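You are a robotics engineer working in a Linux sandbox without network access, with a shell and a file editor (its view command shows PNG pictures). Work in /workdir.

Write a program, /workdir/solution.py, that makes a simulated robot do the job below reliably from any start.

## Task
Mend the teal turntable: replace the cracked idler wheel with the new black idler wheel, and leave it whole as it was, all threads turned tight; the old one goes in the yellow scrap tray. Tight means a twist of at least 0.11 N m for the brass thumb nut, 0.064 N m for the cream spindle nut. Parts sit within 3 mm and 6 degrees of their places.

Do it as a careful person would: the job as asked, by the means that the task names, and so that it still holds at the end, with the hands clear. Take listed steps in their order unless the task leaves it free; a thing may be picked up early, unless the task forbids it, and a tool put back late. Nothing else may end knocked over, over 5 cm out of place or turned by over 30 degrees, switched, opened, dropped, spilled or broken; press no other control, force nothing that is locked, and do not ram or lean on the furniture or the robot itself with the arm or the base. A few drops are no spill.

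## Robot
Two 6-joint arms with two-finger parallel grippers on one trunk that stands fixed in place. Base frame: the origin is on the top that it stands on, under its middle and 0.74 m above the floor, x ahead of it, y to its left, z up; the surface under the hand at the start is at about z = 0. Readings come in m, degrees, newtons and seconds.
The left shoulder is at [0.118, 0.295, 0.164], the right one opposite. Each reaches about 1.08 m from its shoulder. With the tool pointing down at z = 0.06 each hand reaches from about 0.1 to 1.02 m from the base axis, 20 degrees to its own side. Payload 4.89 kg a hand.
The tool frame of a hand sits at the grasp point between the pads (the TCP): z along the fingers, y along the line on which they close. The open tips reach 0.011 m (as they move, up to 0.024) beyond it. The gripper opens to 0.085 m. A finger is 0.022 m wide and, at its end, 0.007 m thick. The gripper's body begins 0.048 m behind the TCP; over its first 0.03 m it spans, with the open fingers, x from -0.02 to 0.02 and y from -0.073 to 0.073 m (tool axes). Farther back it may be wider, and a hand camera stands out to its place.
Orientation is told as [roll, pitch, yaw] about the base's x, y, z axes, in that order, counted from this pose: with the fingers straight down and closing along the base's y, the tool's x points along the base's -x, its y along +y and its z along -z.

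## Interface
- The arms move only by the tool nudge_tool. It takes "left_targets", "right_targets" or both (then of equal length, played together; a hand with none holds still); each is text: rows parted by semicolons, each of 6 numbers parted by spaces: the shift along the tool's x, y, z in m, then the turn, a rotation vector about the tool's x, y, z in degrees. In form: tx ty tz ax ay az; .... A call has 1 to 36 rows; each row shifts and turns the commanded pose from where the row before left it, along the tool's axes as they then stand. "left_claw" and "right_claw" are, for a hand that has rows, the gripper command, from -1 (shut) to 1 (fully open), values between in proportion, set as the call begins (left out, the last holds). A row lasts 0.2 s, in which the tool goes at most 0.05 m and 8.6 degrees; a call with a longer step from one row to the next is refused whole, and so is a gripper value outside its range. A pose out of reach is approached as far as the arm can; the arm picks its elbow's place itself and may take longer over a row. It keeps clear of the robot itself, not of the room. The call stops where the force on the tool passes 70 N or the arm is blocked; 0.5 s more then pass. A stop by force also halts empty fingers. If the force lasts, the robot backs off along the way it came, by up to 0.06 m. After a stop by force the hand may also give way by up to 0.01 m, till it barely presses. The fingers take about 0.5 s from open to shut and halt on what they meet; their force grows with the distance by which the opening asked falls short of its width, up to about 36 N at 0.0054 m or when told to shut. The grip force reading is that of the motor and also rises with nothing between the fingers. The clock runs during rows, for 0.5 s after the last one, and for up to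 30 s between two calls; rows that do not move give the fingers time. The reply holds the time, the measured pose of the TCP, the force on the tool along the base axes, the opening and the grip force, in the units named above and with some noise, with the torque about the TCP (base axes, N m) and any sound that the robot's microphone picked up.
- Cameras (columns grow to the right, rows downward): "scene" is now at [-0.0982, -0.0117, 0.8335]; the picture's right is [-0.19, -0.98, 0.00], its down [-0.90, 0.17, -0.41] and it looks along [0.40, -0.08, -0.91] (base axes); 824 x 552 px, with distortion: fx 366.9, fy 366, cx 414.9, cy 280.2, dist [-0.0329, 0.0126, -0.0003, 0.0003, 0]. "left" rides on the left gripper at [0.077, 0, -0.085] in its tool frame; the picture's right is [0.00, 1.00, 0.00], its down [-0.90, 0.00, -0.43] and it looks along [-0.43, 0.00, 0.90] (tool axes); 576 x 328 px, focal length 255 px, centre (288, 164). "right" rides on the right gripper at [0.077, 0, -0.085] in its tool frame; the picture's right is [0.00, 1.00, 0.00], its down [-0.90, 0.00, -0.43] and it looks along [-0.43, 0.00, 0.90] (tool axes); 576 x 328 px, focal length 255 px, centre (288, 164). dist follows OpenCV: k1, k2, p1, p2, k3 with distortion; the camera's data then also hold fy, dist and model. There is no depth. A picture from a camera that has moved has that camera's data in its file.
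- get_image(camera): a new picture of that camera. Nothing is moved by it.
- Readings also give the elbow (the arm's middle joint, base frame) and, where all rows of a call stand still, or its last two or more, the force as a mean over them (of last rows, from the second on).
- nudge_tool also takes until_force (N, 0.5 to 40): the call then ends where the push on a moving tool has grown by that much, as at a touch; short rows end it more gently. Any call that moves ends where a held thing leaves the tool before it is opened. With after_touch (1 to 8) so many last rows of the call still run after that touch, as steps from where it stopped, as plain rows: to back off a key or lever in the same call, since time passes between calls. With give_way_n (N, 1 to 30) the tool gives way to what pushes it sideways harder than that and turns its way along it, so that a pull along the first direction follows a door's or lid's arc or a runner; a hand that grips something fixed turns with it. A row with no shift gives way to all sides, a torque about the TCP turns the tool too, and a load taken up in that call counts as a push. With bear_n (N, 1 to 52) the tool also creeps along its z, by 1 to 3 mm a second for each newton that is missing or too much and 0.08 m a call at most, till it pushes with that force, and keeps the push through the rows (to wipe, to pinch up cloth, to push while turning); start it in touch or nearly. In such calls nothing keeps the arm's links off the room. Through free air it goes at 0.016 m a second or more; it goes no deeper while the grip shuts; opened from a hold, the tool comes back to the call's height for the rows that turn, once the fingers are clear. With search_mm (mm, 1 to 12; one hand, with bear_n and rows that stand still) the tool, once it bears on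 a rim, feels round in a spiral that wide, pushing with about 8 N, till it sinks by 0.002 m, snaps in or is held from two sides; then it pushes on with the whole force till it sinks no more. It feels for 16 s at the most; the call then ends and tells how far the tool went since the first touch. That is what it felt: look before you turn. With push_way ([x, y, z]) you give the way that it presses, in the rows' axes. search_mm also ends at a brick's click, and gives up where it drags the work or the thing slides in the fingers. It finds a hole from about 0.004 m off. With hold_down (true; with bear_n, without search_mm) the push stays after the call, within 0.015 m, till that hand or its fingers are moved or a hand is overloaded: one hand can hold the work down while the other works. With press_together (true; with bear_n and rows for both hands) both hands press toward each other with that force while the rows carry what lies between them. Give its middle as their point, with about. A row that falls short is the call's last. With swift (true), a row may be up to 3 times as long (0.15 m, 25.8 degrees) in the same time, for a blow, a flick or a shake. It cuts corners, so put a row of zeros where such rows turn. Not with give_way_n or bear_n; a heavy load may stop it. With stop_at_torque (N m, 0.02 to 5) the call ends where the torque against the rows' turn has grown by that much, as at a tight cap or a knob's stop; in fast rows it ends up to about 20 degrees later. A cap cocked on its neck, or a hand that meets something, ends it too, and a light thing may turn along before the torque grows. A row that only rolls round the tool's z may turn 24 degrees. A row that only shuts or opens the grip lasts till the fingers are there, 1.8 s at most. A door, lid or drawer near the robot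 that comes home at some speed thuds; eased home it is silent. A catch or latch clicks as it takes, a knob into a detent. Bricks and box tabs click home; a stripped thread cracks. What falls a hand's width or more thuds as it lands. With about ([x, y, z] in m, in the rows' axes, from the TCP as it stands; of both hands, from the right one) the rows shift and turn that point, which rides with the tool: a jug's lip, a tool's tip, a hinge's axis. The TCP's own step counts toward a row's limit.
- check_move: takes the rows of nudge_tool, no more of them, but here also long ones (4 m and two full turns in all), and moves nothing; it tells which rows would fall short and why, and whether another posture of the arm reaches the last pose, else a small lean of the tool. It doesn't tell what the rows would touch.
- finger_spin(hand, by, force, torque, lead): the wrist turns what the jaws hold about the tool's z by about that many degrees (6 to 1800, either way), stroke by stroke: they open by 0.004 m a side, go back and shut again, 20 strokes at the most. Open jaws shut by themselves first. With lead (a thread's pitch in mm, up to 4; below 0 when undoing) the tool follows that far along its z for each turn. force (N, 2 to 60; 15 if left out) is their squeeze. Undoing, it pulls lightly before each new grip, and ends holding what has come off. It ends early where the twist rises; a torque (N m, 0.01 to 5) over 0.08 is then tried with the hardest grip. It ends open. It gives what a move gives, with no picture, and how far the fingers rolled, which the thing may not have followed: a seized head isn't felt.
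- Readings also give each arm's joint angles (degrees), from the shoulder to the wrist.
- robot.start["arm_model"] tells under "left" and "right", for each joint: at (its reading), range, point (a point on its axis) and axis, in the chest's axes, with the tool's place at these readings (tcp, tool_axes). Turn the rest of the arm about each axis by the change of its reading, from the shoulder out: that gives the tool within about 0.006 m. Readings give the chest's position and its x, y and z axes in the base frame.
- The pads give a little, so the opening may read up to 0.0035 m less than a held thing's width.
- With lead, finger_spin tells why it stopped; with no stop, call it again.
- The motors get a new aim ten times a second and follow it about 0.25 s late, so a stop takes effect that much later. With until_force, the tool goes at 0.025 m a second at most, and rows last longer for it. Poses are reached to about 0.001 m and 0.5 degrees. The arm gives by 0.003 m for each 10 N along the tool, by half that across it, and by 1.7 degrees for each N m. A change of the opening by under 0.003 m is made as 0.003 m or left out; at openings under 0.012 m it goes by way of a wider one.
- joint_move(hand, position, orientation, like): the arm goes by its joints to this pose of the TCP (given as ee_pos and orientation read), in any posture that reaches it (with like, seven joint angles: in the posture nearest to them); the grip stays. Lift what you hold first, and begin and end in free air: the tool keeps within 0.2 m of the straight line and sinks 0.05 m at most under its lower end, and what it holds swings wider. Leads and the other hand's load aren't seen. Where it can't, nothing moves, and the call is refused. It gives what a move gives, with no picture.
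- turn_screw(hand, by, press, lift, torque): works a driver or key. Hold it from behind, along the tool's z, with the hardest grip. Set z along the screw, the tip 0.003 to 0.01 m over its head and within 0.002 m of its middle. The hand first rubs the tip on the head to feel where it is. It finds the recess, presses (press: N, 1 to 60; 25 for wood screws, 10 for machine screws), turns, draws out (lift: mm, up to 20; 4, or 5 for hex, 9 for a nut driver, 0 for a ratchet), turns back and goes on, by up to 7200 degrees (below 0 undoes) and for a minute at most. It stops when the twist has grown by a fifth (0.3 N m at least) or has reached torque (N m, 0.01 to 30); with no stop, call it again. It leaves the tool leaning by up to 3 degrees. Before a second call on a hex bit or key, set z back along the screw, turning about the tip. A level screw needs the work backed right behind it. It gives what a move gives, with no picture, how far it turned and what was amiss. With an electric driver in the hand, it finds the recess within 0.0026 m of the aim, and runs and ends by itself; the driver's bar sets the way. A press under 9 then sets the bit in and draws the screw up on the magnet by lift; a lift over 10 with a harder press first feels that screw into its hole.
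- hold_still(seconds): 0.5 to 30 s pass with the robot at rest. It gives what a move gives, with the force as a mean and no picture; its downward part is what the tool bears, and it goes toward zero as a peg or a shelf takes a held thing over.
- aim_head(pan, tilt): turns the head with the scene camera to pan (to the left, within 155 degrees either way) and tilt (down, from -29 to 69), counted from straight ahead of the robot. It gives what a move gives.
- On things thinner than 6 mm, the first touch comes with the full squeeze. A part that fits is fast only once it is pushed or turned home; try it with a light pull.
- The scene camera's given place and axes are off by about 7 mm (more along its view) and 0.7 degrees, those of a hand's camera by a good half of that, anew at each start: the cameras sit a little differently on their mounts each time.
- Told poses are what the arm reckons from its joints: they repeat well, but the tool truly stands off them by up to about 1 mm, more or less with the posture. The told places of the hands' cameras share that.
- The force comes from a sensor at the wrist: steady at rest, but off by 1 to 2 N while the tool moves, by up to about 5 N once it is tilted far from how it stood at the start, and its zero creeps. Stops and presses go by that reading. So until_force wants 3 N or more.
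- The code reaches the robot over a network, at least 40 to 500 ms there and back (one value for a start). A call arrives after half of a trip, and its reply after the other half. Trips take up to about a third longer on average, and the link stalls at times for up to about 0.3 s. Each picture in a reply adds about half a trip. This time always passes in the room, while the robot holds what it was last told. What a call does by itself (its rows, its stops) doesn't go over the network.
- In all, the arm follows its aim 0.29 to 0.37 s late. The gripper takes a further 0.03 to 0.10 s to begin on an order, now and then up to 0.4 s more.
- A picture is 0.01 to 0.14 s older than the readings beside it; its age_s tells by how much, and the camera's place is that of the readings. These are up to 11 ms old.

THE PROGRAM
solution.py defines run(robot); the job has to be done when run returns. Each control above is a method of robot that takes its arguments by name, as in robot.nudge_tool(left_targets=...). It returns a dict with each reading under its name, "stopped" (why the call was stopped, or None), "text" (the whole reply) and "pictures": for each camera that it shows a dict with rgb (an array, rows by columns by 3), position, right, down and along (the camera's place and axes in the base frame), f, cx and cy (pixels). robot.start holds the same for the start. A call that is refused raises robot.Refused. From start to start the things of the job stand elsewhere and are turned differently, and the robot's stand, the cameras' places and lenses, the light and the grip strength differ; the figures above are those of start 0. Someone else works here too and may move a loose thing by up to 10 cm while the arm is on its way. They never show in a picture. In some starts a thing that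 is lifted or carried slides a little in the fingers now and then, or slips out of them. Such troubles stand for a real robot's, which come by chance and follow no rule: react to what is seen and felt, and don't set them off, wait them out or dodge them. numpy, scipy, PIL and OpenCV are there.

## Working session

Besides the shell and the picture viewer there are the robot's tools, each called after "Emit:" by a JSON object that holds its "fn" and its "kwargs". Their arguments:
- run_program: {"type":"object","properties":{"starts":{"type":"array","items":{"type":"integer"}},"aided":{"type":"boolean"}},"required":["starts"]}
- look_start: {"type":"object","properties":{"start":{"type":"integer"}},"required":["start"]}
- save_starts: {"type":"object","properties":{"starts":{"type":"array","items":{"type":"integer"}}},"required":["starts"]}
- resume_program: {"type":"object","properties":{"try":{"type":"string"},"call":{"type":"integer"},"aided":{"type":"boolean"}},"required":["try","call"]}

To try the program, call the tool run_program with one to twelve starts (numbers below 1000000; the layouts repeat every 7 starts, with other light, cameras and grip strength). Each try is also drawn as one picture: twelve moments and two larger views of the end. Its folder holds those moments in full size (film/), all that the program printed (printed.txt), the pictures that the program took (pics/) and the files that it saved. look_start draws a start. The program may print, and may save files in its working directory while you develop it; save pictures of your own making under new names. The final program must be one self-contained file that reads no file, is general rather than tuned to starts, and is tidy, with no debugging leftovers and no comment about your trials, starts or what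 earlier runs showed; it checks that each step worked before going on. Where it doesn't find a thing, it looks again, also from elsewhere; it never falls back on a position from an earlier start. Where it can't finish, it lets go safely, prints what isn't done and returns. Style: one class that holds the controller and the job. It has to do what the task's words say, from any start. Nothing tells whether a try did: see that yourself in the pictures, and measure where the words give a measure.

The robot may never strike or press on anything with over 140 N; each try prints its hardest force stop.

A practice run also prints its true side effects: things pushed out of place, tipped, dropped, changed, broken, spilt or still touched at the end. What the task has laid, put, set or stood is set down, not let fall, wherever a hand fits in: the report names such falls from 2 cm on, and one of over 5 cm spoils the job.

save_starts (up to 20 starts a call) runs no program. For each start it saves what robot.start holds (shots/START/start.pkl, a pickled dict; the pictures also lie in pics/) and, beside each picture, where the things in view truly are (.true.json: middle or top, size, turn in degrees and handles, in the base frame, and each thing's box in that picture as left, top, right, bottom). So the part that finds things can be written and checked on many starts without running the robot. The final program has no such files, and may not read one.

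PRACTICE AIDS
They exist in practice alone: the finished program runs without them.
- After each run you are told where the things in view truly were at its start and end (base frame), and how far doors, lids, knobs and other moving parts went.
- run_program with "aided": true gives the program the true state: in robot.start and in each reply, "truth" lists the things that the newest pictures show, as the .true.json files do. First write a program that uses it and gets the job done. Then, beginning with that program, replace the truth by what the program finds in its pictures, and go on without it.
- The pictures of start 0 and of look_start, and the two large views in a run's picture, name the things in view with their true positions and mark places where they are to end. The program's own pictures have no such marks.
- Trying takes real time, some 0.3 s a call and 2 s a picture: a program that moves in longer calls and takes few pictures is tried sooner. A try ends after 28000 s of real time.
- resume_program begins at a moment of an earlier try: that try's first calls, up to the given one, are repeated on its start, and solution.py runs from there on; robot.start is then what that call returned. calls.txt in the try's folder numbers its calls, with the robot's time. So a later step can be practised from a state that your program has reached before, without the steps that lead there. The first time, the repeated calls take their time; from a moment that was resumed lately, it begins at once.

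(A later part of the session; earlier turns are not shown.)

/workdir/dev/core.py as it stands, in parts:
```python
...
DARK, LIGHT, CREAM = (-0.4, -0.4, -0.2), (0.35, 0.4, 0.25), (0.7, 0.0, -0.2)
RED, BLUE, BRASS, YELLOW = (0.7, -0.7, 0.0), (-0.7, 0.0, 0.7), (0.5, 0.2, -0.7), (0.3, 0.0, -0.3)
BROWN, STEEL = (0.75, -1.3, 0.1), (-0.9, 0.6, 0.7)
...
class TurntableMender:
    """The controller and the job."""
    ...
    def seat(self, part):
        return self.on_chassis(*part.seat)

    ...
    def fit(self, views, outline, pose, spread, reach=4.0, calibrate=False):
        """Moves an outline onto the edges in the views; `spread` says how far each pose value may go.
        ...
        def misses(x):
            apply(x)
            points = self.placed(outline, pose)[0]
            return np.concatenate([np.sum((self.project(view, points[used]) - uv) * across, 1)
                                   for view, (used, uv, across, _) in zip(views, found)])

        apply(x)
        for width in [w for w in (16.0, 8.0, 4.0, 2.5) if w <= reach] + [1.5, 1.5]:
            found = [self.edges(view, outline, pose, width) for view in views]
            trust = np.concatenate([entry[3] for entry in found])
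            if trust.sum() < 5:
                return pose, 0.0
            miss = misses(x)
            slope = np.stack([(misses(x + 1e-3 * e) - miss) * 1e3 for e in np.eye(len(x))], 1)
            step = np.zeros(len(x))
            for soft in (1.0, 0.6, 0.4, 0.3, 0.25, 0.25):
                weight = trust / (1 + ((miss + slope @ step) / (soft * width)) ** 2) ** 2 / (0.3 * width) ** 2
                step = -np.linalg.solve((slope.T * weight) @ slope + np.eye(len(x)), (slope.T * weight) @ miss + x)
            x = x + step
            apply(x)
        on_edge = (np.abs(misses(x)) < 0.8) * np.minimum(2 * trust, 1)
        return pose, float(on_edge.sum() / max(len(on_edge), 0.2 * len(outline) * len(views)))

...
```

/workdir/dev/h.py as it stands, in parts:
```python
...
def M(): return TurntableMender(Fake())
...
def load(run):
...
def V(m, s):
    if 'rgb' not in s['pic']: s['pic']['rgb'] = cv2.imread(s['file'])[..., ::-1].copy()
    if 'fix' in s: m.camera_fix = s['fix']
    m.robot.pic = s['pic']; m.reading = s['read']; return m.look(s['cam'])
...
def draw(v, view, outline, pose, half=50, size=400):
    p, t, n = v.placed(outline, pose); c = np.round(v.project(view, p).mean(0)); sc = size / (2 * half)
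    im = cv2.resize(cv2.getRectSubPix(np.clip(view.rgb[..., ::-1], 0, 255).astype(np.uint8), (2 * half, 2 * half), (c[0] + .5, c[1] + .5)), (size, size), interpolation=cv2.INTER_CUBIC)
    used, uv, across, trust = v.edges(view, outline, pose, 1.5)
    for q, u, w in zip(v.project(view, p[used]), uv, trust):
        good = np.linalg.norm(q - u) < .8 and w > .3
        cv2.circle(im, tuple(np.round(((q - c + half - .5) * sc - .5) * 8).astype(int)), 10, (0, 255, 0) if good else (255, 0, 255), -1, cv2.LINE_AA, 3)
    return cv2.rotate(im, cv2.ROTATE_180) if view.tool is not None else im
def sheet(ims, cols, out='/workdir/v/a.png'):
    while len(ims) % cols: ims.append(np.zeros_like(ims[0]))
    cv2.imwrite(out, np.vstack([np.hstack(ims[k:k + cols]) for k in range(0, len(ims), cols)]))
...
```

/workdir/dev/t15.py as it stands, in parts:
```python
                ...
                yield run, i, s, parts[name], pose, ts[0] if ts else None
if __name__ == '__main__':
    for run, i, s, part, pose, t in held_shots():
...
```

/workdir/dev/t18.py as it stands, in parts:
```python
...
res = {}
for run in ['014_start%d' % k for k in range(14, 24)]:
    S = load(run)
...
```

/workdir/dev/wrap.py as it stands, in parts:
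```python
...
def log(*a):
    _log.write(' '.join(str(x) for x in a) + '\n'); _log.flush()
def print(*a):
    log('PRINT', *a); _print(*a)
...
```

View /workdir/runs/015_start24/film.png

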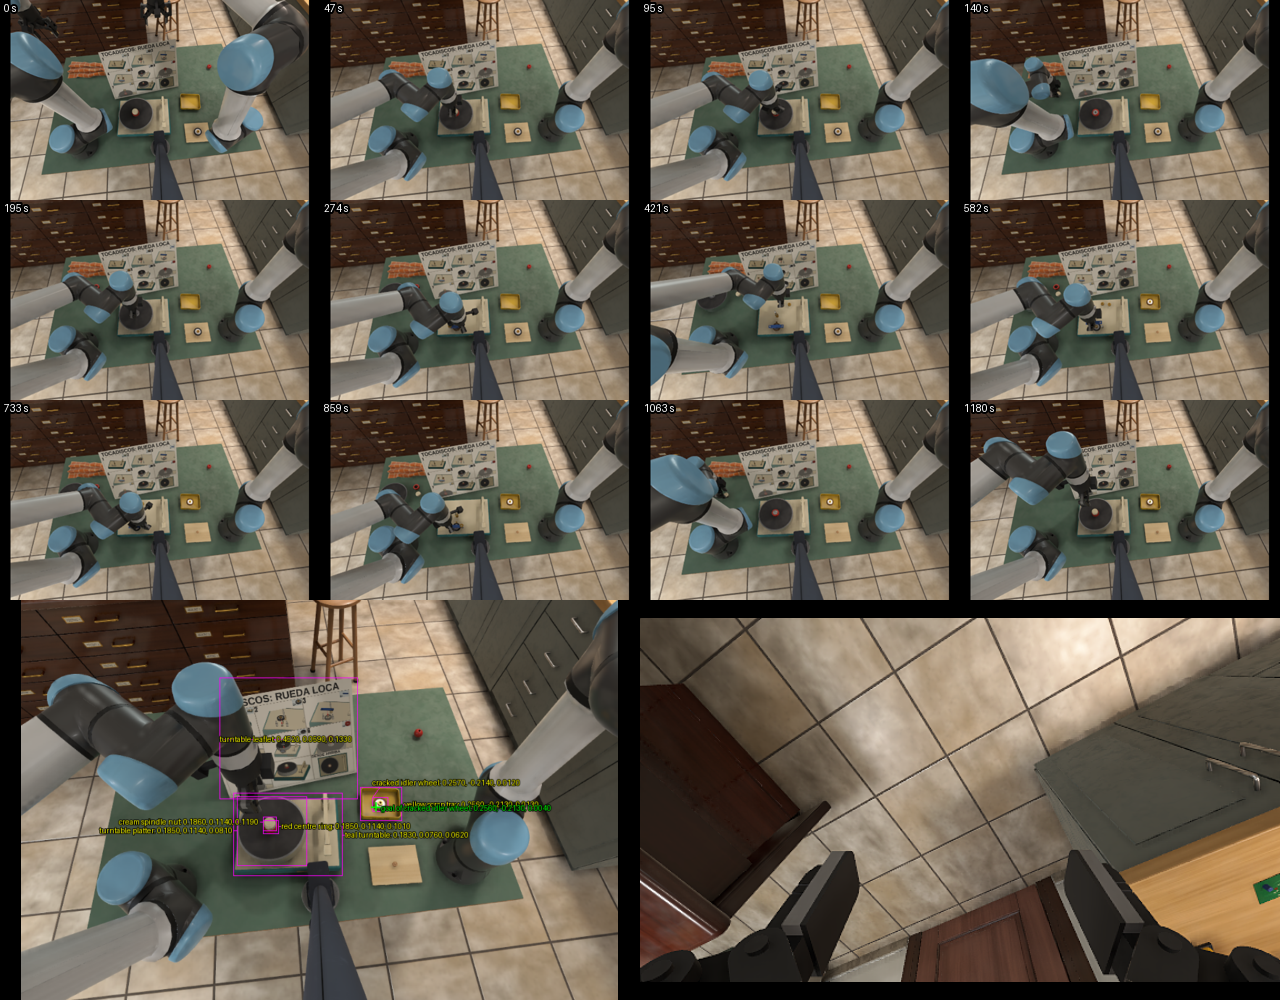

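```bash
cd /workdir; grep -n "=== OFF cracked" -A56 runs/015_start29/log.txt | grep -v " t[0-9]" | cut -c1-200 | head -40; for s in 25 26 30 32 33 34 35 31 29; do echo "--- $s"; awk '/=== ON black/,/=== ON blue/' runs/015_start$s/log.txt | grep -E "LOCATED|insert|grip|check_hold|locate_seat" | grep -v "pic\|travel" | cut -c1-170; done | head -120
```

```text
289:=== OFF cracked idler wheel (real 1137 s)
291-218  pic 38 two_views<locate_seat<locate
293-220  pic 39 two_views<locate_seat<locate
294-     fit locate_seat<locate<locate [195.0 42.4 0.3] moved [-0.1 -0.1 0.5] [-91.2] q0.89 
295-     fit measure<locate<locate [128.5 43.9 51.0] moved [0.3 0.1 -1.0] [-91.2] q0.63 
296-     fit measure<locate<locate [128.2 44.2 52.0] moved [-0.3 0.2 0.0] [-91.2] q0.62 
297-     LOCATED cracked idler wheel [128.2 44.2 52.0] fitted off seat [-0.0 0.3 0.0] []
306-229  pic 40 locate<locate<park
307-     spot scrap tray 0.012 []
308-     spot scrap tray 0.1377 ['[237.8 -289.3 -0.4]']
310-231  pic 41 two_views<locate<locate
311-     fit measure<locate<locate [238.3 -289.4 -0.1] moved [0.6 -0.1 0.3] [-92.9] q0.94 
312-     fit measure<locate<locate [238.3 -289.4 0.0] moved [0.0 0.0 0.0] [-92.9] q0.94 
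313-     LOCATED scrap tray [238.3 -289.4 0.0]   []
315-233  pic 42 check_hold<park<take_off
316-     fit check_hold<park<take_off [238.2 -289.7 138.7] moved [-0.2 -0.4 -0.1] [-90.2] q0.53 
322-239  pic 43 locate<locate<take_off
323-     spot cracked idler wheel 0.012 ['[238.2 -289.5 2.6]']
325-241  pic 44 two_views<locate<locate
326-     fit measure<locate<locate [237.8 -289.5 3.6] moved [-0.4 0.0 1.0] [-90.2] q0.79 
327-     fit measure<locate<locate [237.7 -289.4 4.0] moved [-0.1 0.1 0.0] [-90.2] q0.80 
328-     LOCATED cracked idler wheel [237.7 -289.4 4.0]   []
330-243  pic 45 locate<locate<is_parked
331-     spot scrap tray 0.012 ['[238.7 -289.3 0.1]']
333-245  pic 46 two_views<locate<locate
334-     fit measure<locate<locate [238.2 -289.2 0.3] moved [-0.5 0.1 0.2] [-92.9] q0.93 
335-     fit measure<locate<locate [238.2 -289.3 0.0] moved [0.0 -0.0 0.0] [-92.9] q0.93 
336-     LOCATED scrap tray [238.2 -289.3 0.0]   []
337-=== ON black idler wheel (real 1234 s)
339-247  pic 47 locate<locate<put_on
340-     spot black idler wheel 0.012 ['[81.7 -246.6 16.0]']
342-249  pic 48 two_views<locate<locate
343-     fit measure<locate<locate [81.8 -246.7 15.9] moved [0.1 -0.1 -0.2] [0.] q0.98 
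344-     fit measure<locate<locate [81.8 -246.7 16.0] moved [-0.0 0.0 0.0] [0.] q0.99 
345-     LOCATED black idler wheel [81.8 -246.7 16.0]   []
--- 25
     LOCATED black idler wheel [29.1 -265.8 16.0]   []
271 t632 grip<take<put_on [29.1 -265.8 38.5] -0.1 0.1 -89.9 j-9 F 0.0 -0.1 0.6 T -0.02 o43.6 34
     fit locate_seat<insert<put_on [199.6 74.4 -0.3] moved [0.1 -0.3 0.3] [-95.7] q0.88 
     fit check_hold<insert<put_on [133.4 80.4 139.4] moved [0.3 -0.1 0.1] [-50.6] q0.62 
279 t647 approach<insert<put_on [133.2 80.9 99.3] -0.1 0.2 -50.5 j5 F -0.3 0.0 0.2 T -0.01 o43.6 35
280 t649 approach<insert<put_on [132.9 80.9 95.7] 0.1 -0.3 -51.0 j4 F 0.1 -0.1 0.4 T -0.01 o43.6 34
281 t652 insert<put_on<put_on [133.0 80.9 88.3] 0.1 -0.3 -51.0 j4 F 0.0 0.2 1.1 T -0.03 o43.6 35 stopped in row 8 (left hand): the force on the tool changed by as much
     fit check_hold<insert<put_on [133.6 80.6 65.7] moved [0.4 -0.2 -0.1] [-51.] q0.66 
283 t657 insert<put_on<put_on [132.8 81.6 74.6] -0.1 -0.2 -51.0 j4 F -1.0 1.6 5.4 T 0.02 o43.6 35 the left tool went since the first touch: [-0.0002, 0.0005, -0.0136] sto
284 t658 release<insert<put_on [132.8 81.6 74.5] -0.1 -0.2 -51.0 j4 F 0.1 -0.1 0.7 T 0.01 o52.4 0
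285 t660 release<insert<put_on [132.9 81.3 93.3] -0.1 -0.2 -51.0 j4 F 0.0 0.3 0.1 T -0.02 o52.7 0
     fit locate_seat<locate<locate [199.6 74.6 -0.4] moved [-0.0 0.2 -0.1] [-95.7] q0.89 
     LOCATED black idler wheel [133.3 81.2 52.0] fitted off seat [0.2 -0.1 0.0] []
--- 26
     LOCATED black idler wheel [37.9 -204.6 16.0]   []
258 t506 grip<take<put_on [37.8 -204.4 38.5] 0.0 -0.4 -90.0 j-10 F 0.2 0.8 0.1 T 0.0 o44.1 35
     fit locate_seat<insert<put_on [201.0 94.4 -0.6] moved [-0.1 0.1 0.0] [-92.7] q0.91 
     fit check_hold<insert<put_on [133.8 96.9 139.3] moved [-0.5 0.3 0.1] [-47.8] q0.58 
266 t519 approach<insert<put_on [134.3 97.3 99.7] -0.1 -0.1 -47.7 j5 F 0.3 -0.2 -0.3 T 0.0 o44.1 35
267 t520 approach<insert<put_on [134.4 97.1 95.8] 0.3 0.2 -47.7 j6 F 1.4 0.8 -1.2 T -0.01 o44.1 35
268 t521 approach<insert<put_on [133.8 98.4 95.6] -0.1 -0.1 -47.7 j5 F 0.9 0.2 -1.4 T -0.02 o44.1 35
269 t523 approach<insert<put_on [134.4 97.3 95.1] -0.1 -0.1 -47.7 j5 F 0.8 0.3 -0.3 T -0.01 o44.1 35
270 t524 approach<insert<put_on [134.4 97.2 96.0] -0.1 -0.1 -47.7 j5 F 0.4 -0.3 -0.7 T -0.01 o44.1 35
271 t526 insert<put_on<put_on [133.8 97.5 87.8] -0.1 -0.1 -47.7 j5 F 0.8 0.1 0.1 T 0.0 o44.1 35 stopped in row 9 (left hand): the force on the tool changed by as much
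     fit check_hold<insert<put_on [134.1 97.0 64.6] moved [0.3 -0.4 -0.7] [-47.7] q0.65 
273 t533 insert<put_on<put_on [134.5 98.0 74.4] -0.3 0.1 -47.9 j5 F 0.2 1.9 6.3 T 0.0 o44.1 35 the left tool went since the first touch: [0.0007, 0.0005, 0.0] stopped in 
274 t534 release<insert<put_on [134.5 98.0 74.4] -0.3 0.1 -47.9 j5 F 0.9 0.8 0.0 T -0.01 o52.8 0
275 t535 release<insert<put_on [134.2 98.2 93.6] -0.3 0.0 -47.9 j5 F 0.7 1.1 -0.3 T -0.02 o52.8 0
     fit locate_seat<locate<locate [201.1 94.4 -0.5] moved [0.1 -0.0 0.2] [-92.7] q0.93 
     LOCATED black idler wheel [134.4 98.0 52.0] fitted off seat [0.1 0.5 0.0] []
--- 30
     LOCATED black idler wheel [74.0 -261.3 16.0]   []
258 t536 grip<take<put_on [73.5 -261.0 39.5] 0.0 0.2 -90.0 j-12 F -0.4 0.8 0.0 T 0.0 o44.0 40
     fit locate_seat<insert<put_on [203.4 53.5 -0.1] moved [0.1 0.3 -0.1] [-93.9] q0.92 
     fit check_hold<insert<put_on [137.2 57.9 138.8] moved [0.4 0.4 0.5] [-48.8] q0.65 
266 t550 approach<insert<put_on [136.6 57.9 100.4] 0.0 0.0 -48.7 j8 F -1.3 1.0 -0.1 T 0.01 o44.0 40
267 t551 approach<insert<put_on [136.6 57.9 97.6] 0.0 0.0 -49.2 j8 F -0.2 0.3 0.0 T 0.02 o44.0 40
268 t552 approach<insert<put_on [136.1 58.8 95.8] 0.0 0.0 -49.2 j8 F -0.1 0.0 -0.1 T -0.02 o44.0 41
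269 t554 approach<insert<put_on [137.1 58.5 96.6] 0.0 0.0 -48.7 j8 F -1.0 0.8 -1.4 T 0.01 o44.0 40
270 t555 approach<insert<put_on [136.8 57.7 96.7] -0.1 0.0 -48.7 j8 F -0.7 0.9 -0.7 T -0.01 o44.0 40
271 t558 insert<put_on<put_on [136.6 57.9 88.9] -0.1 0.0 -48.7 j8 F -1.0 1.4 1.9 T 0.0 o44.0 41 stopped in row 8 (left hand): the force on the tool changed by as much
     fit check_hold<insert<put_on [136.7 57.9 65.8] moved [-0.1 0.3 0.4] [-48.7] q0.63 
273 t562 insert<put_on<put_on [135.8 58.1 75.6] 0.1 0.1 -48.7 j8 F -1.4 2.2 4.7 T -0.01 o44.0 40 the left tool went since the first touch: [-0.0006, 0.0, -0.0135] stopped
274 t564 release<insert<put_on [135.8 58.1 75.5] 0.1 0.1 -48.7 j8 F -1.1 1.1 -0.1 T -0.01 o52.4 0
275 t565 release<insert<put_on [135.7 58.1 94.3] 0.1 0.0 -48.7 j8 F -0.7 0.6 -0.5 T -0.01 o52.4 0
     fit locate_seat<locate<locate [203.2 53.1 0.1] moved [-0.2 -0.4 0.2] [-93.9] q0.92 
     LOCATED black idler wheel [136.6 57.9 52.0] fitted off seat [0.1 0.3 0.0] []
--- 32
     LOCATED black idler wheel [28.4 -265.7 16.0]   []
260 t624 grip<take<put_on [28.3 -265.1 39.5] 0.4 -0.2 -89.8 j-8 F 0.1 -0.3 0.4 T 0.03 o43.7 42
     fit locate_seat<insert<put_on [198.9 74.5 0.5] moved [0.0 -0.1 -0.2] [-95.6] q0.90 
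     fit check_hold<insert<put_on [133.2 80.4 138.6] moved [-0.1 -0.4 -0.0] [-50.4] q0.79 
268 t641 approach<insert<put_on [132.8 81.0 101.4] 0.2 -0.3 -50.3 j5 F 0.0 -0.5 -0.3 T -0.01 o43.7 43
269 t642 approach<insert<put_on [131.9 81.4 96.0] -0.1 0.1 -50.8 j4 F 0.3 0.1 0.0 T 0.02 o43.7 43
270 t645 insert<put_on<put_on [132.2 80.9 89.0] -0.1 0.1 -50.8 j4 F 0.1 -0.6 0.5 T 0.01 o43.7 43 stopped in row 8 (left hand): the force on the tool changed by as much
     fit check_hold<insert<put_on [132.5 80.5 65.6] moved [0.1 -0.1 0.1] [-50.8] q0.70 
272 t650 insert<put_on<put_on [131.8 81.8 75.5] 0.0 -0.1 -50.8 j4 F -0.3 1.1 5.0 T 0.01 o43.7 42 the left tool went since the first touch: [-0.0002, 0.0007, -0.0136] stop
273 t652 release<insert<put_on [131.8 81.8 75.4] 0.0 -0.1 -50.8 j4 F 0.1 -0.4 0.1 T 0.02 o52.4 0
274 t654 release<insert<put_on [132.0 81.7 94.4] 0.0 -0.1 -50.8 j4 F 0.2 -0.3 -0.3 T -0.02 o52.4 0
     fit locate_seat<locate<locate [198.9 74.7 0.6] moved [0.1 0.2 0.1] [-95.6] q0.90 
     LOCATED black idler wheel [132.4 81.3 52.0] fitted off seat [-0.0 0.0 0.0] []
--- 33
     LOCATED black idler wheel [37.6 -204.6 16.0]   []
256 t610 grip<take<put_on [37.9 -205.3 38.4] -0.3 0.0 -90.2 j-11 F -0.8 0.4 0.7 T 0.04 o43.9 32
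     fit locate_seat<insert<put_on [200.7 93.3 0.1] moved [0.0 -0.0 0.1] [-93.7] q0.92 
     fit check_hold<insert<put_on [133.8 98.2 140.1] moved [0.4 -0.0 -0.1] [-48.5] q0.73 
264 t626 approach<insert<put_on [134.2 98.1 98.5] 0.0 0.2 -48.4 j5 F -0.4 0.3 0.1 T 0.03 o43.9 33
265 t628 approach<insert<put_on [134.6 96.8 95.5] 0.0 0.2 -48.9 j4 F -0.4 0.8 -0.1 T 0.03 o43.9 32
266 t630 insert<put_on<put_on [134.6 96.6 87.6] 0.0 0.2 -48.9 j4 F -0.1 0.5 0.5 T 0.01 o43.9 32 stopped in row 9 (left hand): the force on the tool changed by as much
     fit check_hold<insert<put_on [134.1 97.4 65.1] moved [0.0 0.2 -0.1] [-48.9] q0.65 
268 t635 insert<put_on<put_on [134.0 97.1 74.2] -0.2 0.0 -49.0 j4 F -0.7 1.8 4.9 T 0.04 o43.9 31 the left tool went since the first touch: [-0.0003, 0.0004, -0.0132] stop
269 t637 release<insert<put_on [134.0 97.1 74.1] -0.2 0.0 -48.9 j4 F -1.0 0.2 0.4 T 0.04 o52.8 0
270 t638 release<insert<put_on [134.0 97.4 93.3] -0.2 0.0 -48.9 j4 F -0.7 0.2 0.3 T 0.0 o52.8 0
     fit locate_seat<locate<locate [200.9 93.4 0.2] moved [0.1 0.1 0.1] [-93.7] q0.92 
     LOCATED black idler wheel [133.9 97.7 52.0] fitted off seat [-0.3 0.1 0.0] []
--- 34
     LOCATED black idler wheel [66.8 -215.0 16.0]   []
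254 t563 grip<take<put_on [66.6 -214.8 39.6] 0.5 0.0 -90.2 j-13 F 0.3 -0.1 0.4 T 0.04 o44.0 38
     fit locate_seat<insert<put_on [205.8 98.2 -0.0] moved [0.1 0.1 0.1] [-94.7] q0.86 
     fit check_hold<insert<put_on [138.6 103.7 139.1] moved [-0.5 0.2 0.2] [-49.4] q0.77 
262 t577 approach<insert<put_on [139.4 103.7 100.0] 0.0 0.2 -49.4 j2 F -0.2 -0.3 -0.1 T 0.03 o44.0 37
263 t579 approach<insert<put_on [139.1 103.6 97.0] -0.4 -0.1 -49.9 j2 F 0.0 -0.1 0.3 T 0.04 o44.0 38
264 t582 insert<put_on<put_on [139.3 103.9 88.9] -0.3 -0.1 -49.9 j1 F 0.8 -0.3 0.4 T 0.04 o44.0 38 stopped in row 9 (left hand): the force on the tool changed by as much
     fit check_hold<insert<put_on [139.3 103.7 65.6] moved [-0.0 0.0 0.3] [-49.9] q0.75 
266 t586 insert<put_on<put_on [139.2 104.2 75.4] 0.0 -0.2 -49.9 j2 F -0.2 1.1 5.1 T 0.03 o44.0 37 the left tool went since the first touch: [-0.0004, 0.0002, -0.0133] sto
267 t588 release<insert<put_on [139.2 104.2 75.4] 0.0 -0.2 -49.9 j2 F -0.3 -0.2 0.4 T 0.03 o52.7 0
268 t589 release<insert<put_on [138.9 104.3 94.0] 0.0 -0.2 -49.9 j2 F 0.2 -0.3 0.3 T 0.02 o52.7 0
     fit locate_seat<locate<locate [205.9 98.1 -0.0] moved [0.1 -0.1 0.0] [-94.7] q0.88 
     LOCATED black idler wheel [139.0 103.8 52.0] fitted off seat [-0.4 0.3 0.0] []
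--- 35
     LOCATED black idler wheel [35.7 -231.2 16.0]   []
259 t510 grip<take<put_on [35.7 -231.6 39.0] -0.2 -0.4 -90.0 j-10 F 0.5 -0.1 1.2 T 0.01 o43.9 36
     fit locate_seat<insert<put_on [212.3 105.5 -0.5] moved [0.0 0.1 -0.1] [-96.4] q0.91 
     fit check_hold<insert<put_on [146.3 113.9 139.4] moved [0.1 0.3 0.3] [-51.3] q0.63 
267 t523 approach<insert<put_on [146.6 112.7 99.7] 0.1 -0.3 -51.2 j-2 F 0.1 -0.1 1.5 T 0.01 o43.9 36
268 t524 approach<insert<put_on [146.4 112.9 96.3] -0.3 0.1 -51.7 j-2 F 0.1 -0.4 0.9 T 0.01 o43.9 36
269 t526 approach<insert<put_on [145.6 112.7 96.3] 0.5 0.1 -51.2 j-1 F 0.8 -0.3 0.9 T 0.0 o43.9 37
270 t527 approach<insert<put_on [146.7 112.1 95.9] -0.3 0.1 -51.7 j-2 F 0.4 -0.6 1.1 T 0.0 o43.9 37
271 t528 approach<insert<put_on [146.7 112.2 96.1] 0.1 -0.3 -51.2 j-2 F 0.6 0.0 1.1 T 0.0 o43.9 36
272 t531 insert<put_on<put_on [146.6 112.3 88.5] 0.1 -0.3 -51.2 j-2 F 0.2 0.5 1.9 T 0.01 o43.9 36 stopped in row 8 (left hand): the force on the tool changed by as much
     fit check_hold<insert<put_on [146.3 112.8 66.0] moved [-0.1 0.2 0.5] [-51.2] q0.60 
274 t535 insert<put_on<put_on [145.9 112.9 74.8] 0.0 -0.5 -51.2 j-2 F -0.5 1.1 6.2 T 0.01 o43.9 36 the left tool went since the first touch: [-0.0005, 0.0005, -0.0137] st
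275 t536 release<insert<put_on [145.8 113.0 74.8] 0.0 -0.4 -51.2 j-2 F 0.4 0.1 1.2 T 0.01 o52.4 0
276 t537 release<insert<put_on [145.8 113.2 94.2] 0.0 -0.5 -51.2 j-2 F 0.3 -0.3 0.9 T -0.01 o52.4 0
     fit locate_seat<locate<locate [212.2 105.4 -0.4] moved [-0.2 -0.1 0.1] [-96.4] q0.91 
     LOCATED black idler wheel [145.7 112.9 52.0] fitted off seat [-0.1 0.0 0.0] []
--- 31
     LOCATED black idler wheel [64.0 -219.2 16.0]   []
261 t515 grip<take<put_on [63.5 -219.3 38.5] 0.1 0.1 -89.7 j-12 F 0.2 0.2 0.2 T 0.02 o44.2 45
     fit locate_seat<insert<put_on [186.3 113.9 0.2] moved [-0.0 -0.0 0.1] [-93.7] q0.88 
     fit check_hold<insert<put_on [119.8 118.6 139.0] moved [0.2 0.1 0.1] [-48.3] q0.77 
269 t527 approach<insert<put_on [119.8 118.4 99.4] 0.2 -0.4 -48.8 j4 F 0.2 0.5 0.0 T 0.02 o44.2 45
270 t528 approach<insert<put_on [119.8 118.0 95.1] -0.2 -0.1 -48.8 j4 F 0.3 -0.1 -0.3 T 0.02 o44.2 44
271 t532 insert<put_on<put_on [119.6 118.2 74.7] -0.2 -0.1 -48.8 j4 F 0.9 0.0 0.4 T 0.02 o44.2 44 stopped in row 18 (left hand): the force on the tool changed by as muc
272 t533 release<insert<put_on [119.6 118.1 74.7] 0.1 0.3 -48.8 j4 F 0.9 0.2 0.3 T 0.02 o52.8 0
273 t534 release<insert<put_on [119.5 118.0 93.6] 0.1 0.3 -48.8 j4 F 0.0 0.8 -1.0 T 0.0 o52.8 0
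     fit locate_seat<locate<locate [186.2 113.7 0.3] moved [-0.1 -0.2 0.1] [-93.7] q0.90 
     LOCATED black idler wheel [119.7 118.1 52.0] fitted off seat [0.1 0.1 0.0] []
--- 29
```

```bash
cd /workdir/dev; cat > t19.py <<'EOF'
from h import *
m = M(); ims = []
for run, idx, part, pose in (('015_start29', (38, 39), m.old_wheel, [.1282, .0442, .052, 0]),):
    S = load(run)
    for i in idx: ims.append(draw(m, V(m, S[i]), part.outline, np.array(pose), 40, 400))
import re
for run, key, part in (('015_start33', 'OFF cracked', m.old_wheel), ('015_start25', 'ON cream', m.spindle_nut), ('015_start25', 'ON brass', m.thumb_nuts[0]), ('015_start34', 'ON blue', m.bar)):
    S = load(run); step = ''; pics = []
    for l in open(f'/workdir/runs/{run}/log.txt'):
        if l.startswith('==='): step = l
        if ' pic ' in l: pics.append(int(l.split()[2]))
        if key in step and 'fit measure' in l and float(l.split(' q')[-1]) < 0.7:
            p = np.array(re.search(r'\[(.*?)\]', l)[1].split(), float) / 1000; yaw = float(re.findall(r'\[(.*?)\]', l)[2])
            print(run, l.strip())
            for i in pics[-2:]: ims.append(draw(m, V(m, S[i]), part.outline, np.r_[p, np.radians(yaw)], 40 if part is not m.bar else 70, 400))
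            break
sheet(ims, 4)
EOF
python3 t19.py
```

```text
015_start33 fit measure<locate<locate [255.5 -283.8 2.8] moved [-0.1 -0.0 0.3] [-90.5] q0.67
015_start25 fit measure<locate<locate [200.4 75.4 116.0] moved [-0.0 -0.6 0.0] [-96.] q0.64
015_start25 fit measure<locate<locate [130.6 49.8 80.0] moved [0.6 -0.0 0.0] [-95.8] q0.69
015_start34 fit measure<locate<locate [139.6 103.5 68.5] moved [-0.0 -0.3 0.0] [-94.7] q0.68
```

View /workdir/v/a.png

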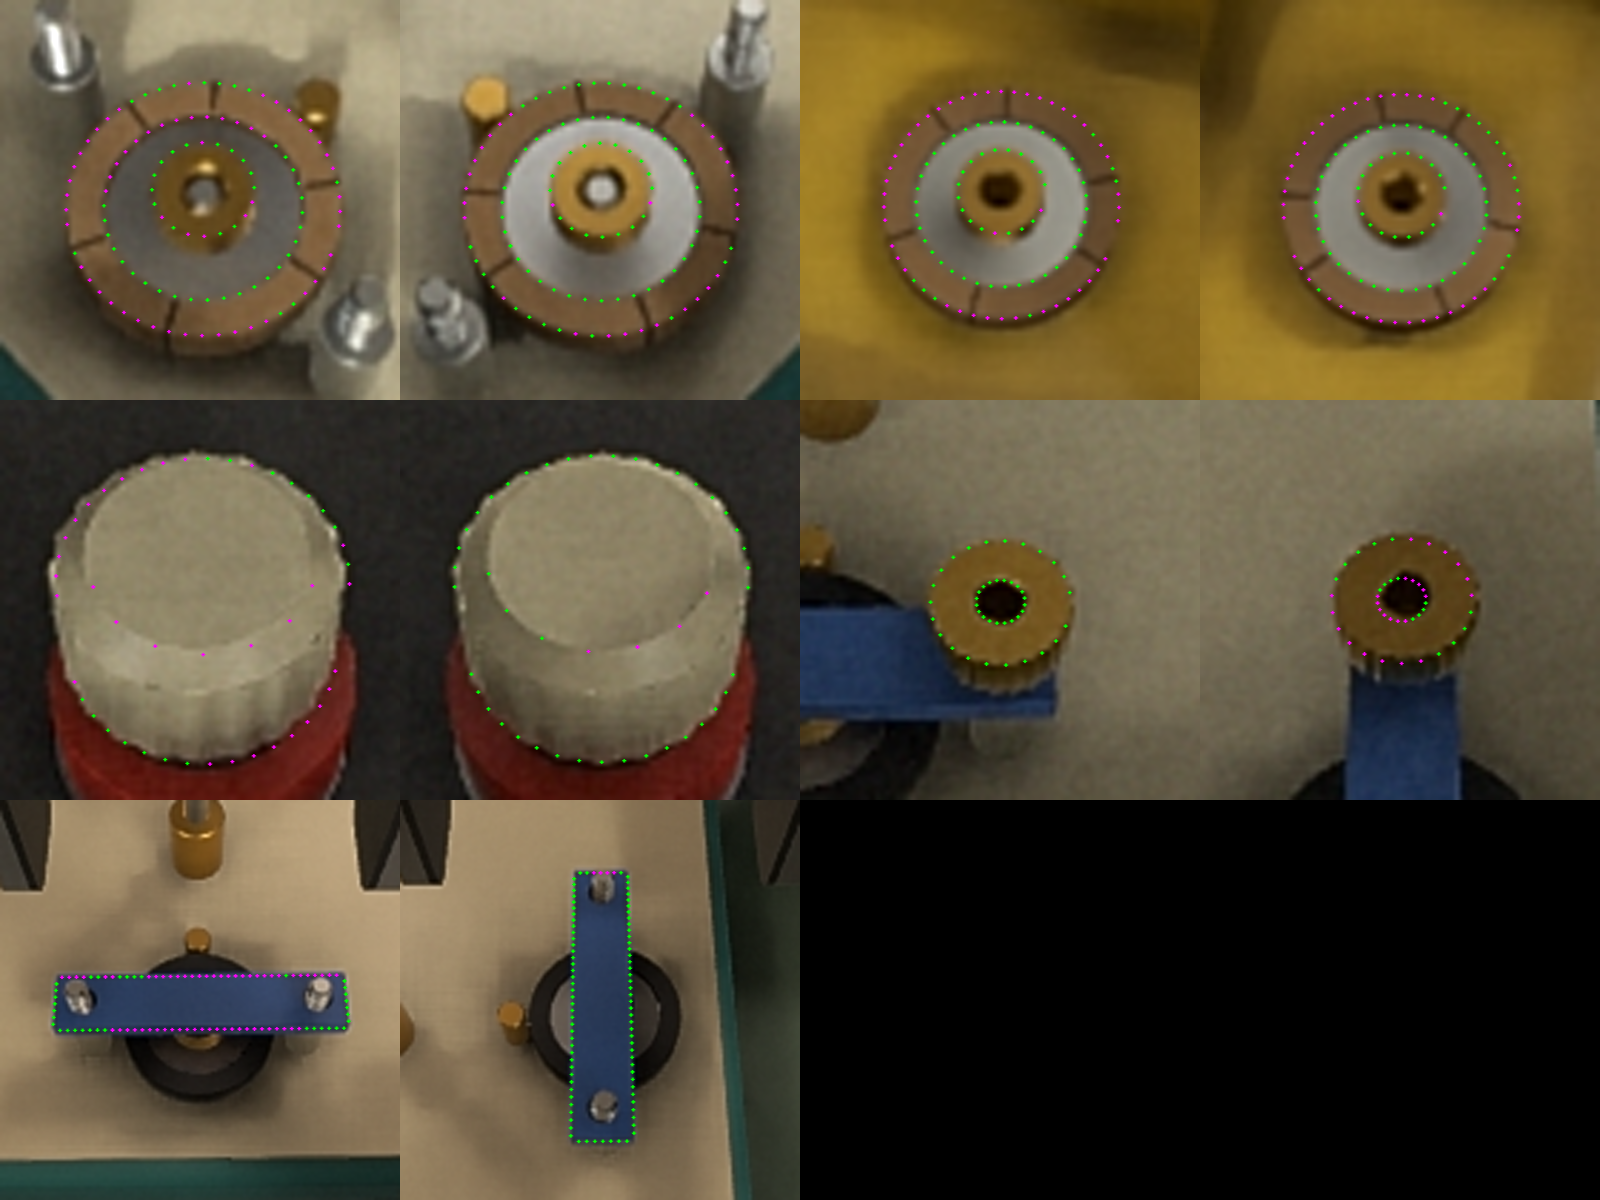

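```bash
cd /workdir/dev; cat > t20.py <<'EOF'
from h import *
import re, core, inspect, textwrap
from multiprocessing import Pool
src = textwrap.dedent(inspect.getsource(TurntableMender.fit)).replace("return pose, float(on_edge.sum()", "self.alt = [float(((np.abs(misses(x)) < w) * np.minimum(2 * trust, 1)).sum() / max(len(on_edge), 0.2 * len(outline) * len(views))) for w in (0.8, 1.1, 1.4)]\n    return pose, float(on_edge.sum()").replace("return pose, 0.0", "self.alt = [0, 0, 0]; return pose, 0.0")
exec(src, core.__dict__); TurntableMender.fit = core.fit
def job(run):
    m = M(); c = m.circle
    def lit(t): return np.add(t, (0.1, 0.25, 0.1))
    def face(r, z, tone): return np.vstack([c(r, z, -1, tone), c(r, z, 1, lit(tone))])
    def wheel(far, near): return np.vstack([c(0.0217, 0.0102, -1, far), c(0.0217, 0.0102, 1, near), c(0.0158, 0.0093, 0, STEEL), face(0.0079, 0.016, BRASS)])
    var = {'cracked': dict(cur=m.old_wheel.outline, a=wheel((1, -1.6, .6), LIGHT), b=wheel((1.2, -1.9, .55), (0.6, 0.1, 0.1)), c=wheel((1.1, -1.7, .4), LIGHT))}
    parts = {'cream': m.spindle_nut, 'red': m.ring, 'platter': m.platter, 'brass': m.thumb_nuts[0], 'blue': m.bar, 'cracked': m.old_wheel, 'black': m.new_wheel}
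    S = load(run); out = []; pics = []; step = ''; first = True
    for l in open(f'/workdir/runs/{run}/log.txt'):
        if l.startswith('==='): step = l.split()
        if ' pic ' in l: pics.append(int(l.split()[2])); first = True
        if not step or not first: continue
        part = parts[step[2]]
        if 'fit measure' in l or 'fit locate_seat<insert' in l or 'fit locate_seat<put_on' in l:
            p = np.array(re.search(r'\[(.*?)\]', l)[1].split(), float) / 1000; yaw = np.radians(float(re.findall(r'\[(.*?)\]', l)[2])); p = np.r_[p, yaw]
            views = [V(m, S[i]) for i in pics[-2:]]; first = False
            if S[pics[-1]]['held'] and 'measure' in l: continue
            if step[2] == 'cracked' and 'measure' in l and p[2] < 0.002 and abs(np.degrees(yaw) + 90) > 1.2: continue
            kind = 'present'
            if 'locate_seat' in l:
                kind = 'absent'; m.chassis.pose = p
                p = min((m.seat(x) for x in ([part] if step[2] != 'brass' else m.thumb_nuts)), key=lambda s: np.linalg.norm(s[:2] - views[1].tool[0][:2]))
                if S[pics[-1]]['held']: views = [V(m, S[i]) for i in pics[-2:]]
            for key in ([step[2]] + ['cracked'] * (step[2] == 'black' and kind == 'absent')):
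                for k, o in var.get(key, {'cur': parts[key].outline}).items():
                    p2, q = m.fit(views, o, p, [.004, .004, .004, 0.1 * (key == 'blue')], 8)
                    out.append(((key, k, kind), m.alt + [1000 * np.linalg.norm((p2 - p)[:3])]))
    return out
if __name__ == '__main__':
    res = {}
    for o in Pool(6).map(job, ['014_start%d' % k for k in range(14, 24)] + ['015_start%d' % k for k in range(24, 36)]):
        for k, v in o: res.setdefault(k, []).append(v)
    for k in sorted(res):
        a = np.array(res[k]); s = np.sort(a, 0)
        print(*k, len(a), 'min', s[0, :3].round(2), '2nd', s[1, :3].round(2), 'mean', a.mean(0).round(2)) if k[2] == 'present' else print(*k, len(a), '      max', s[-1, :3].round(2), 'mean', a.mean(0).round(2))
EOF
time python3 t20.py
```

```text
black cur absent 23       max [0.22 0.31 0.35] mean [0.16 0.21 0.25 6.23]
black cur present 45 min [0.14 0.17 0.2 ] 2nd [0.87 0.93 0.96] mean [0.93 0.96 0.97 0.08]
blue cur absent 28       max [0.28 0.3  0.32] mean [0.2  0.22 0.23 7.  ]
blue cur present 91 min [0.79 0.85 0.87] 2nd [0.87 0.88 0.9 ] mean [0.97 0.98 0.99 0.05]
brass cur absent 47       max [0.41 0.42 0.47] mean [0.21 0.24 0.26 4.67]
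brass cur present 221 min [0.24 0.27 0.32] 2nd [0.8  0.88 0.9 ] mean [0.97 0.99 0.99 0.1 ]
cracked a absent 23       max [0.13 0.16 0.2 ] mean [0.09 0.11 0.13 5.24]
cracked a present 44 min [0.8  0.84 0.86] 2nd [0.81 0.85 0.86] mean [0.91 0.94 0.95 0.22]
cracked b absent 23       max [0.15 0.19 0.22] mean [0.1  0.12 0.14 5.26]
cracked b present 44 min [0.83 0.89 0.93] 2nd [0.87 0.9  0.93] mean [0.93 0.96 0.97 0.18]
cracked c absent 23       max [0.15 0.19 0.22] mean [0.11 0.13 0.15 5.29]
cracked c present 44 min [0.81 0.89 0.92] 2nd [0.85 0.9  0.92] mean [0.92 0.95 0.97 0.14]
cracked cur absent 23       max [0.14 0.17 0.2 ] mean [0.09 0.12 0.14 5.35]
cracked cur present 44 min [0.63 0.73 0.75] 2nd [0.67 0.74 0.76] mean [0.78 0.83 0.85 0.06]
cream cur absent 26       max [0.37 0.47 0.5 ] mean [0.28 0.35 0.4  4.68]
cream cur present 113 min [0.87 0.9  0.9 ] 2nd [0.88 0.9  0.9 ] mean [0.95 0.95 0.96 0.05]
platter cur absent 12       max [0.17 0.21 0.27] mean [0.12 0.16 0.19 4.54]
platter cur present 90 min [0.94 0.97 0.98] 2nd [0.96 0.98 0.98] mean [0.98 0.99 0.99 0.05]
red cur absent 22       max [0.21 0.22 0.26] mean [0.1  0.13 0.15 2.97]
red cur present 89 min [0.88 0.93 0.97] 2nd [0.89 0.94 0.97] mean [0.97 0.99 1.   0.05]
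real	0m15.077s
user	0m27.135s
sys	0m2.059s
```

```bash
cd /workdir; for r in 014_start16 015_start25; do grep -B5 -A3 "slipped" runs/$r/log.txt | cut -c1-260; echo; done; for r in 015_start24 015_start32; do grep -B9 -A14 "fingers missed" runs/$r/log.txt | cut -c1-200; echo; done
```

```text
93 t224 approach<straddle<take [203.0 52.3 135.6] -0.1 0.2 -94.6 j-46 F -0.2 -0.3 0.4 T 0.02 o35.6 0
94 t226 straddle<take<take_off [202.7 52.3 119.9] -0.1 0.3 -94.6 j-46 F 0.1 -0.2 0.2 T 0.02 o35.6 0
95 t228 grip<take<take_off [202.7 52.3 120.0] 0.0 0.2 -94.6 j-46 F 0.3 -0.3 0.3 T 0.04 o24.1 38
96 t233 lift<take<take_off [202.6 52.2 177.3] -0.1 0.3 -94.6 j-46 F -0.2 0.0 -5.0 T -0.02 o24.1 38
97 t234 rise<lift<take [203.2 51.5 215.4] -0.1 0.2 -94.6 j-46 F -0.4 0.0 -0.9 T -0.02 o0.0 31 stopped in row 2 (left hand): the held thing left the tool; the comman
PRINT Trying again: the platter slipped out of the fingers.
98 t236 rise<recover<take_off [203.1 51.5 215.3] -0.1 0.3 -94.6 j-46 F -0.3 -0.1 -0.6 T -0.02 o0.0 31
99 t239 travel<locate<locate [203.2 51.3 162.0] 0.0 0.2 -4.7 j44 F -0.3 -0.4 0.6 T -0.02 o58.4 0
100  pic 20 locate<locate<take_off

90 t218 approach<straddle<take [199.8 74.6 135.9] 0.2 0.0 -95.4 j-48 F -0.2 -0.1 0.3 T -0.01 o36.0 0
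91 t220 straddle<take<take_off [199.7 74.4 120.2] 0.2 0.0 -95.4 j-48 F -0.2 -0.2 0.0 T -0.01 o36.0 0
92 t222 grip<take<take_off [199.6 74.4 120.4] 0.2 0.0 -95.4 j-48 F -0.7 -0.1 0.5 T 0.0 o23.9 35
93 t227 lift<take<take_off [200.2 74.7 177.7] 0.2 0.0 -95.4 j-48 F 0.1 0.1 -4.7 T -0.03 o23.9 35
94 t228 rise<lift<take [199.7 74.9 215.5] 0.2 0.0 -95.4 j-48 F 0.1 -0.1 0.0 T -0.01 o0.0 28 stopped in row 2 (left hand): the held thing left the tool; the comman
PRINT Trying again: the platter slipped out of the fingers.
95 t230 rise<recover<take_off [199.5 74.8 215.2] 0.2 0.0 -95.4 j-48 F 0.1 -0.1 0.1 T -0.01 o0.0 28
96 t233 travel<locate<locate [200.2 75.2 162.5] 0.2 0.1 -5.6 j41 F -0.2 0.5 -0.1 T 0.0 o58.3 0
97  pic 20 locate<locate<take_off

     fit measure<locate<locate [380.0 364.7 0.0] moved [-0.0 0.0 0.0] [-89.8] q0.98 
     LOCATED cream spindle nut [380.0 364.7 0.0]   []
519 t1032 travel<straddle<take [380.2 365.0 162.5] 0.0 0.2 -89.8 j-104 F -0.2 -1.0 -0.1 T 0.0 o43.6 0
520 t1038 approach<straddle<take [379.7 364.9 47.5] 0.0 0.1 -89.9 j-104 F -0.1 -0.9 1.2 T 0.0 o43.6 0
521 t1039 approach<straddle<take [380.0 364.4 44.3] 0.0 -0.3 -89.9 j-105 F 0.2 -1.0 1.0 T -0.01 o43.6 0
522 t1041 straddle<take<put_on [379.8 364.4 26.3] -0.1 -0.4 -89.9 j-105 F 0.1 -0.9 1.0 T 0.0 o43.6 0
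523 t1042 grip<take<put_on [379.8 364.5 26.3] -0.1 -0.3 -89.9 j-105 F 0.2 -1.1 0.9 T 0.0 o0.0 23
524 t1044 release<grip<take [379.8 364.5 26.2] -0.1 -0.3 -89.9 j-105 F 0.2 -1.1 0.8 T -0.01 o41.2 0
525 t1045 release<grip<take [379.7 364.3 45.2] -0.1 -0.3 -89.9 j-105 F -0.5 -1.3 0.2 T -0.04 o41.2 0
PRINT Trying again: the fingers missed the cream spindle nut.
526 t1047 rise<recover<put_on [380.0 364.5 161.6] 0.0 -0.3 -89.8 j-105 F -0.2 -0.9 0.1 T -0.03 o41.2 0
527 t1049 travel<locate<locate [379.9 364.6 162.6] -0.1 0.1 -0.2 j-15 F 0.1 -0.3 0.2 T -0.02 o58.0 0
528  pic 100 locate<locate<put_on
     spot cream spindle nut 0.012 []
     spot cream spindle nut 0.1377 ['[379.8 443.6 -0.4]']
529 t1052 travel<two_views<locate [379.8 444.5 161.9] 0.1 0.0 0.1 j-29 F -0.3 -0.8 1.0 T -0.02 o58.0 0
530  pic 101 two_views<locate<locate
531 t1054 travel<two_views<locate [379.7 443.2 161.8] -0.1 0.3 -89.8 j-118 F 0.1 -1.6 0.4 T 0.0 o58.0 0
532  pic 102 two_views<locate<locate
     fit measure<locate<locate [379.9 443.1 -0.3] moved [0.2 -0.4 0.1] [-89.8] q0.95 
     fit measure<locate<locate [379.9 443.2 0.0] moved [-0.1 0.1 0.0] [-89.8] q0.95 
     LOCATED cream spindle nut [379.9 443.2 0.0]   []
533 t1056 travel<straddle<take [379.7 443.4 161.8] -0.2 -0.3 -90.3 j-119 F 0.0 -1.5 0.4 T -0.01 o44.0 0
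534 t1062 approach<straddle<take [380.5 442.8 49.7] -0.2 -0.2 -90.3 j-119 F 0.0 -1.3 0.7 T -0.02 o44.0 0

476 t1127 travel<straddle<take [430.4 335.1 162.4] 0.0 0.0 -90.1 j-98 F -0.2 0.0 0.0 T -0.02 o49.6 0
477 t1133 approach<straddle<take [430.9 335.3 45.1] 0.0 0.0 -90.1 j-98 F 0.4 0.0 0.3 T -0.01 o49.6 0
478 t1134 approach<straddle<take [429.7 334.7 40.5] 0.0 0.0 -90.1 j-98 F 0.2 0.1 0.0 T -0.01 o49.6 0
479 t1136 approach<straddle<take [430.3 334.6 40.3] 0.0 0.0 -89.6 j-97 F 0.6 -0.1 -0.4 T -0.02 o49.6 0
480 t1138 approach<straddle<take [430.4 335.2 40.7] 0.0 0.0 -90.1 j-98 F 0.5 0.2 -0.1 T -0.03 o49.6 0
481 t1140 straddle<take<put_on [430.8 335.3 24.7] 0.0 0.0 -90.1 j-98 F 0.1 -0.2 -0.2 T 0.0 o49.6 0
482 t1142 grip<take<put_on [430.7 335.3 24.6] 0.0 0.0 -90.1 j-98 F 0.2 -0.0 0.0 T -0.01 o0.0 34
483 t1144 release<grip<take [430.7 335.3 24.6] 0.0 0.0 -90.1 j-98 F 0.2 -0.1 0.0 T -0.01 o47.3 0
484 t1146 release<grip<take [430.4 335.4 42.3] 0.0 0.0 -90.1 j-98 F 0.6 0.1 -0.3 T -0.03 o47.3 0
PRINT Trying again: the fingers missed the red centre ring.
485 t1148 rise<recover<put_on [431.0 335.2 161.6] 0.0 0.0 -90.1 j-98 F 0.6 -0.4 -0.4 T -0.02 o47.3 0
486 t1150 travel<locate<locate [430.2 334.7 161.5] 0.0 0.0 -0.1 j-8 F 0.5 -0.2 -0.3 T -0.02 o58.3 0
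487  pic 91 locate<locate<put_on
     spot red centre ring 0.012 []
     spot red centre ring 0.1377 ['[474.6 402.8 2.0]']
488 t1153 travel<two_views<locate [474.9 403.7 162.3] 0.0 0.0 -0.2 j-17 F 0.6 -0.1 -0.4 T -0.01 o58.3 0
489  pic 92 two_views<locate<locate
490 t1156 travel<two_views<locate [474.1 401.6 162.3] 0.0 -0.1 -89.9 j-106 F 0.7 -0.2 -0.3 T -0.02 o58.3 0
491  pic 93 two_views<locate<locate
     fit measure<locate<locate [474.8 402.9 1.1] moved [0.2 0.1 -0.9] [-90.1] q0.99 
     fit measure<locate<locate [475.0 402.6 0.0] moved [0.2 -0.3 0.0] [-90.1] q0.97 
     LOCATED red centre ring [475.0 402.6 0.0]   []
492 t1159 travel<straddle<take [474.7 403.1 162.1] 0.0 -0.1 -89.8 j-106 F 0.4 -0.2 -0.2 T -0.02 o50.4 0
493 t1165 approach<straddle<take [475.1 403.5 44.2] -0.1 -0.1 -89.8 j-106 F 0.4 -0.1 -0.4 T -0.02 o50.4 0
```

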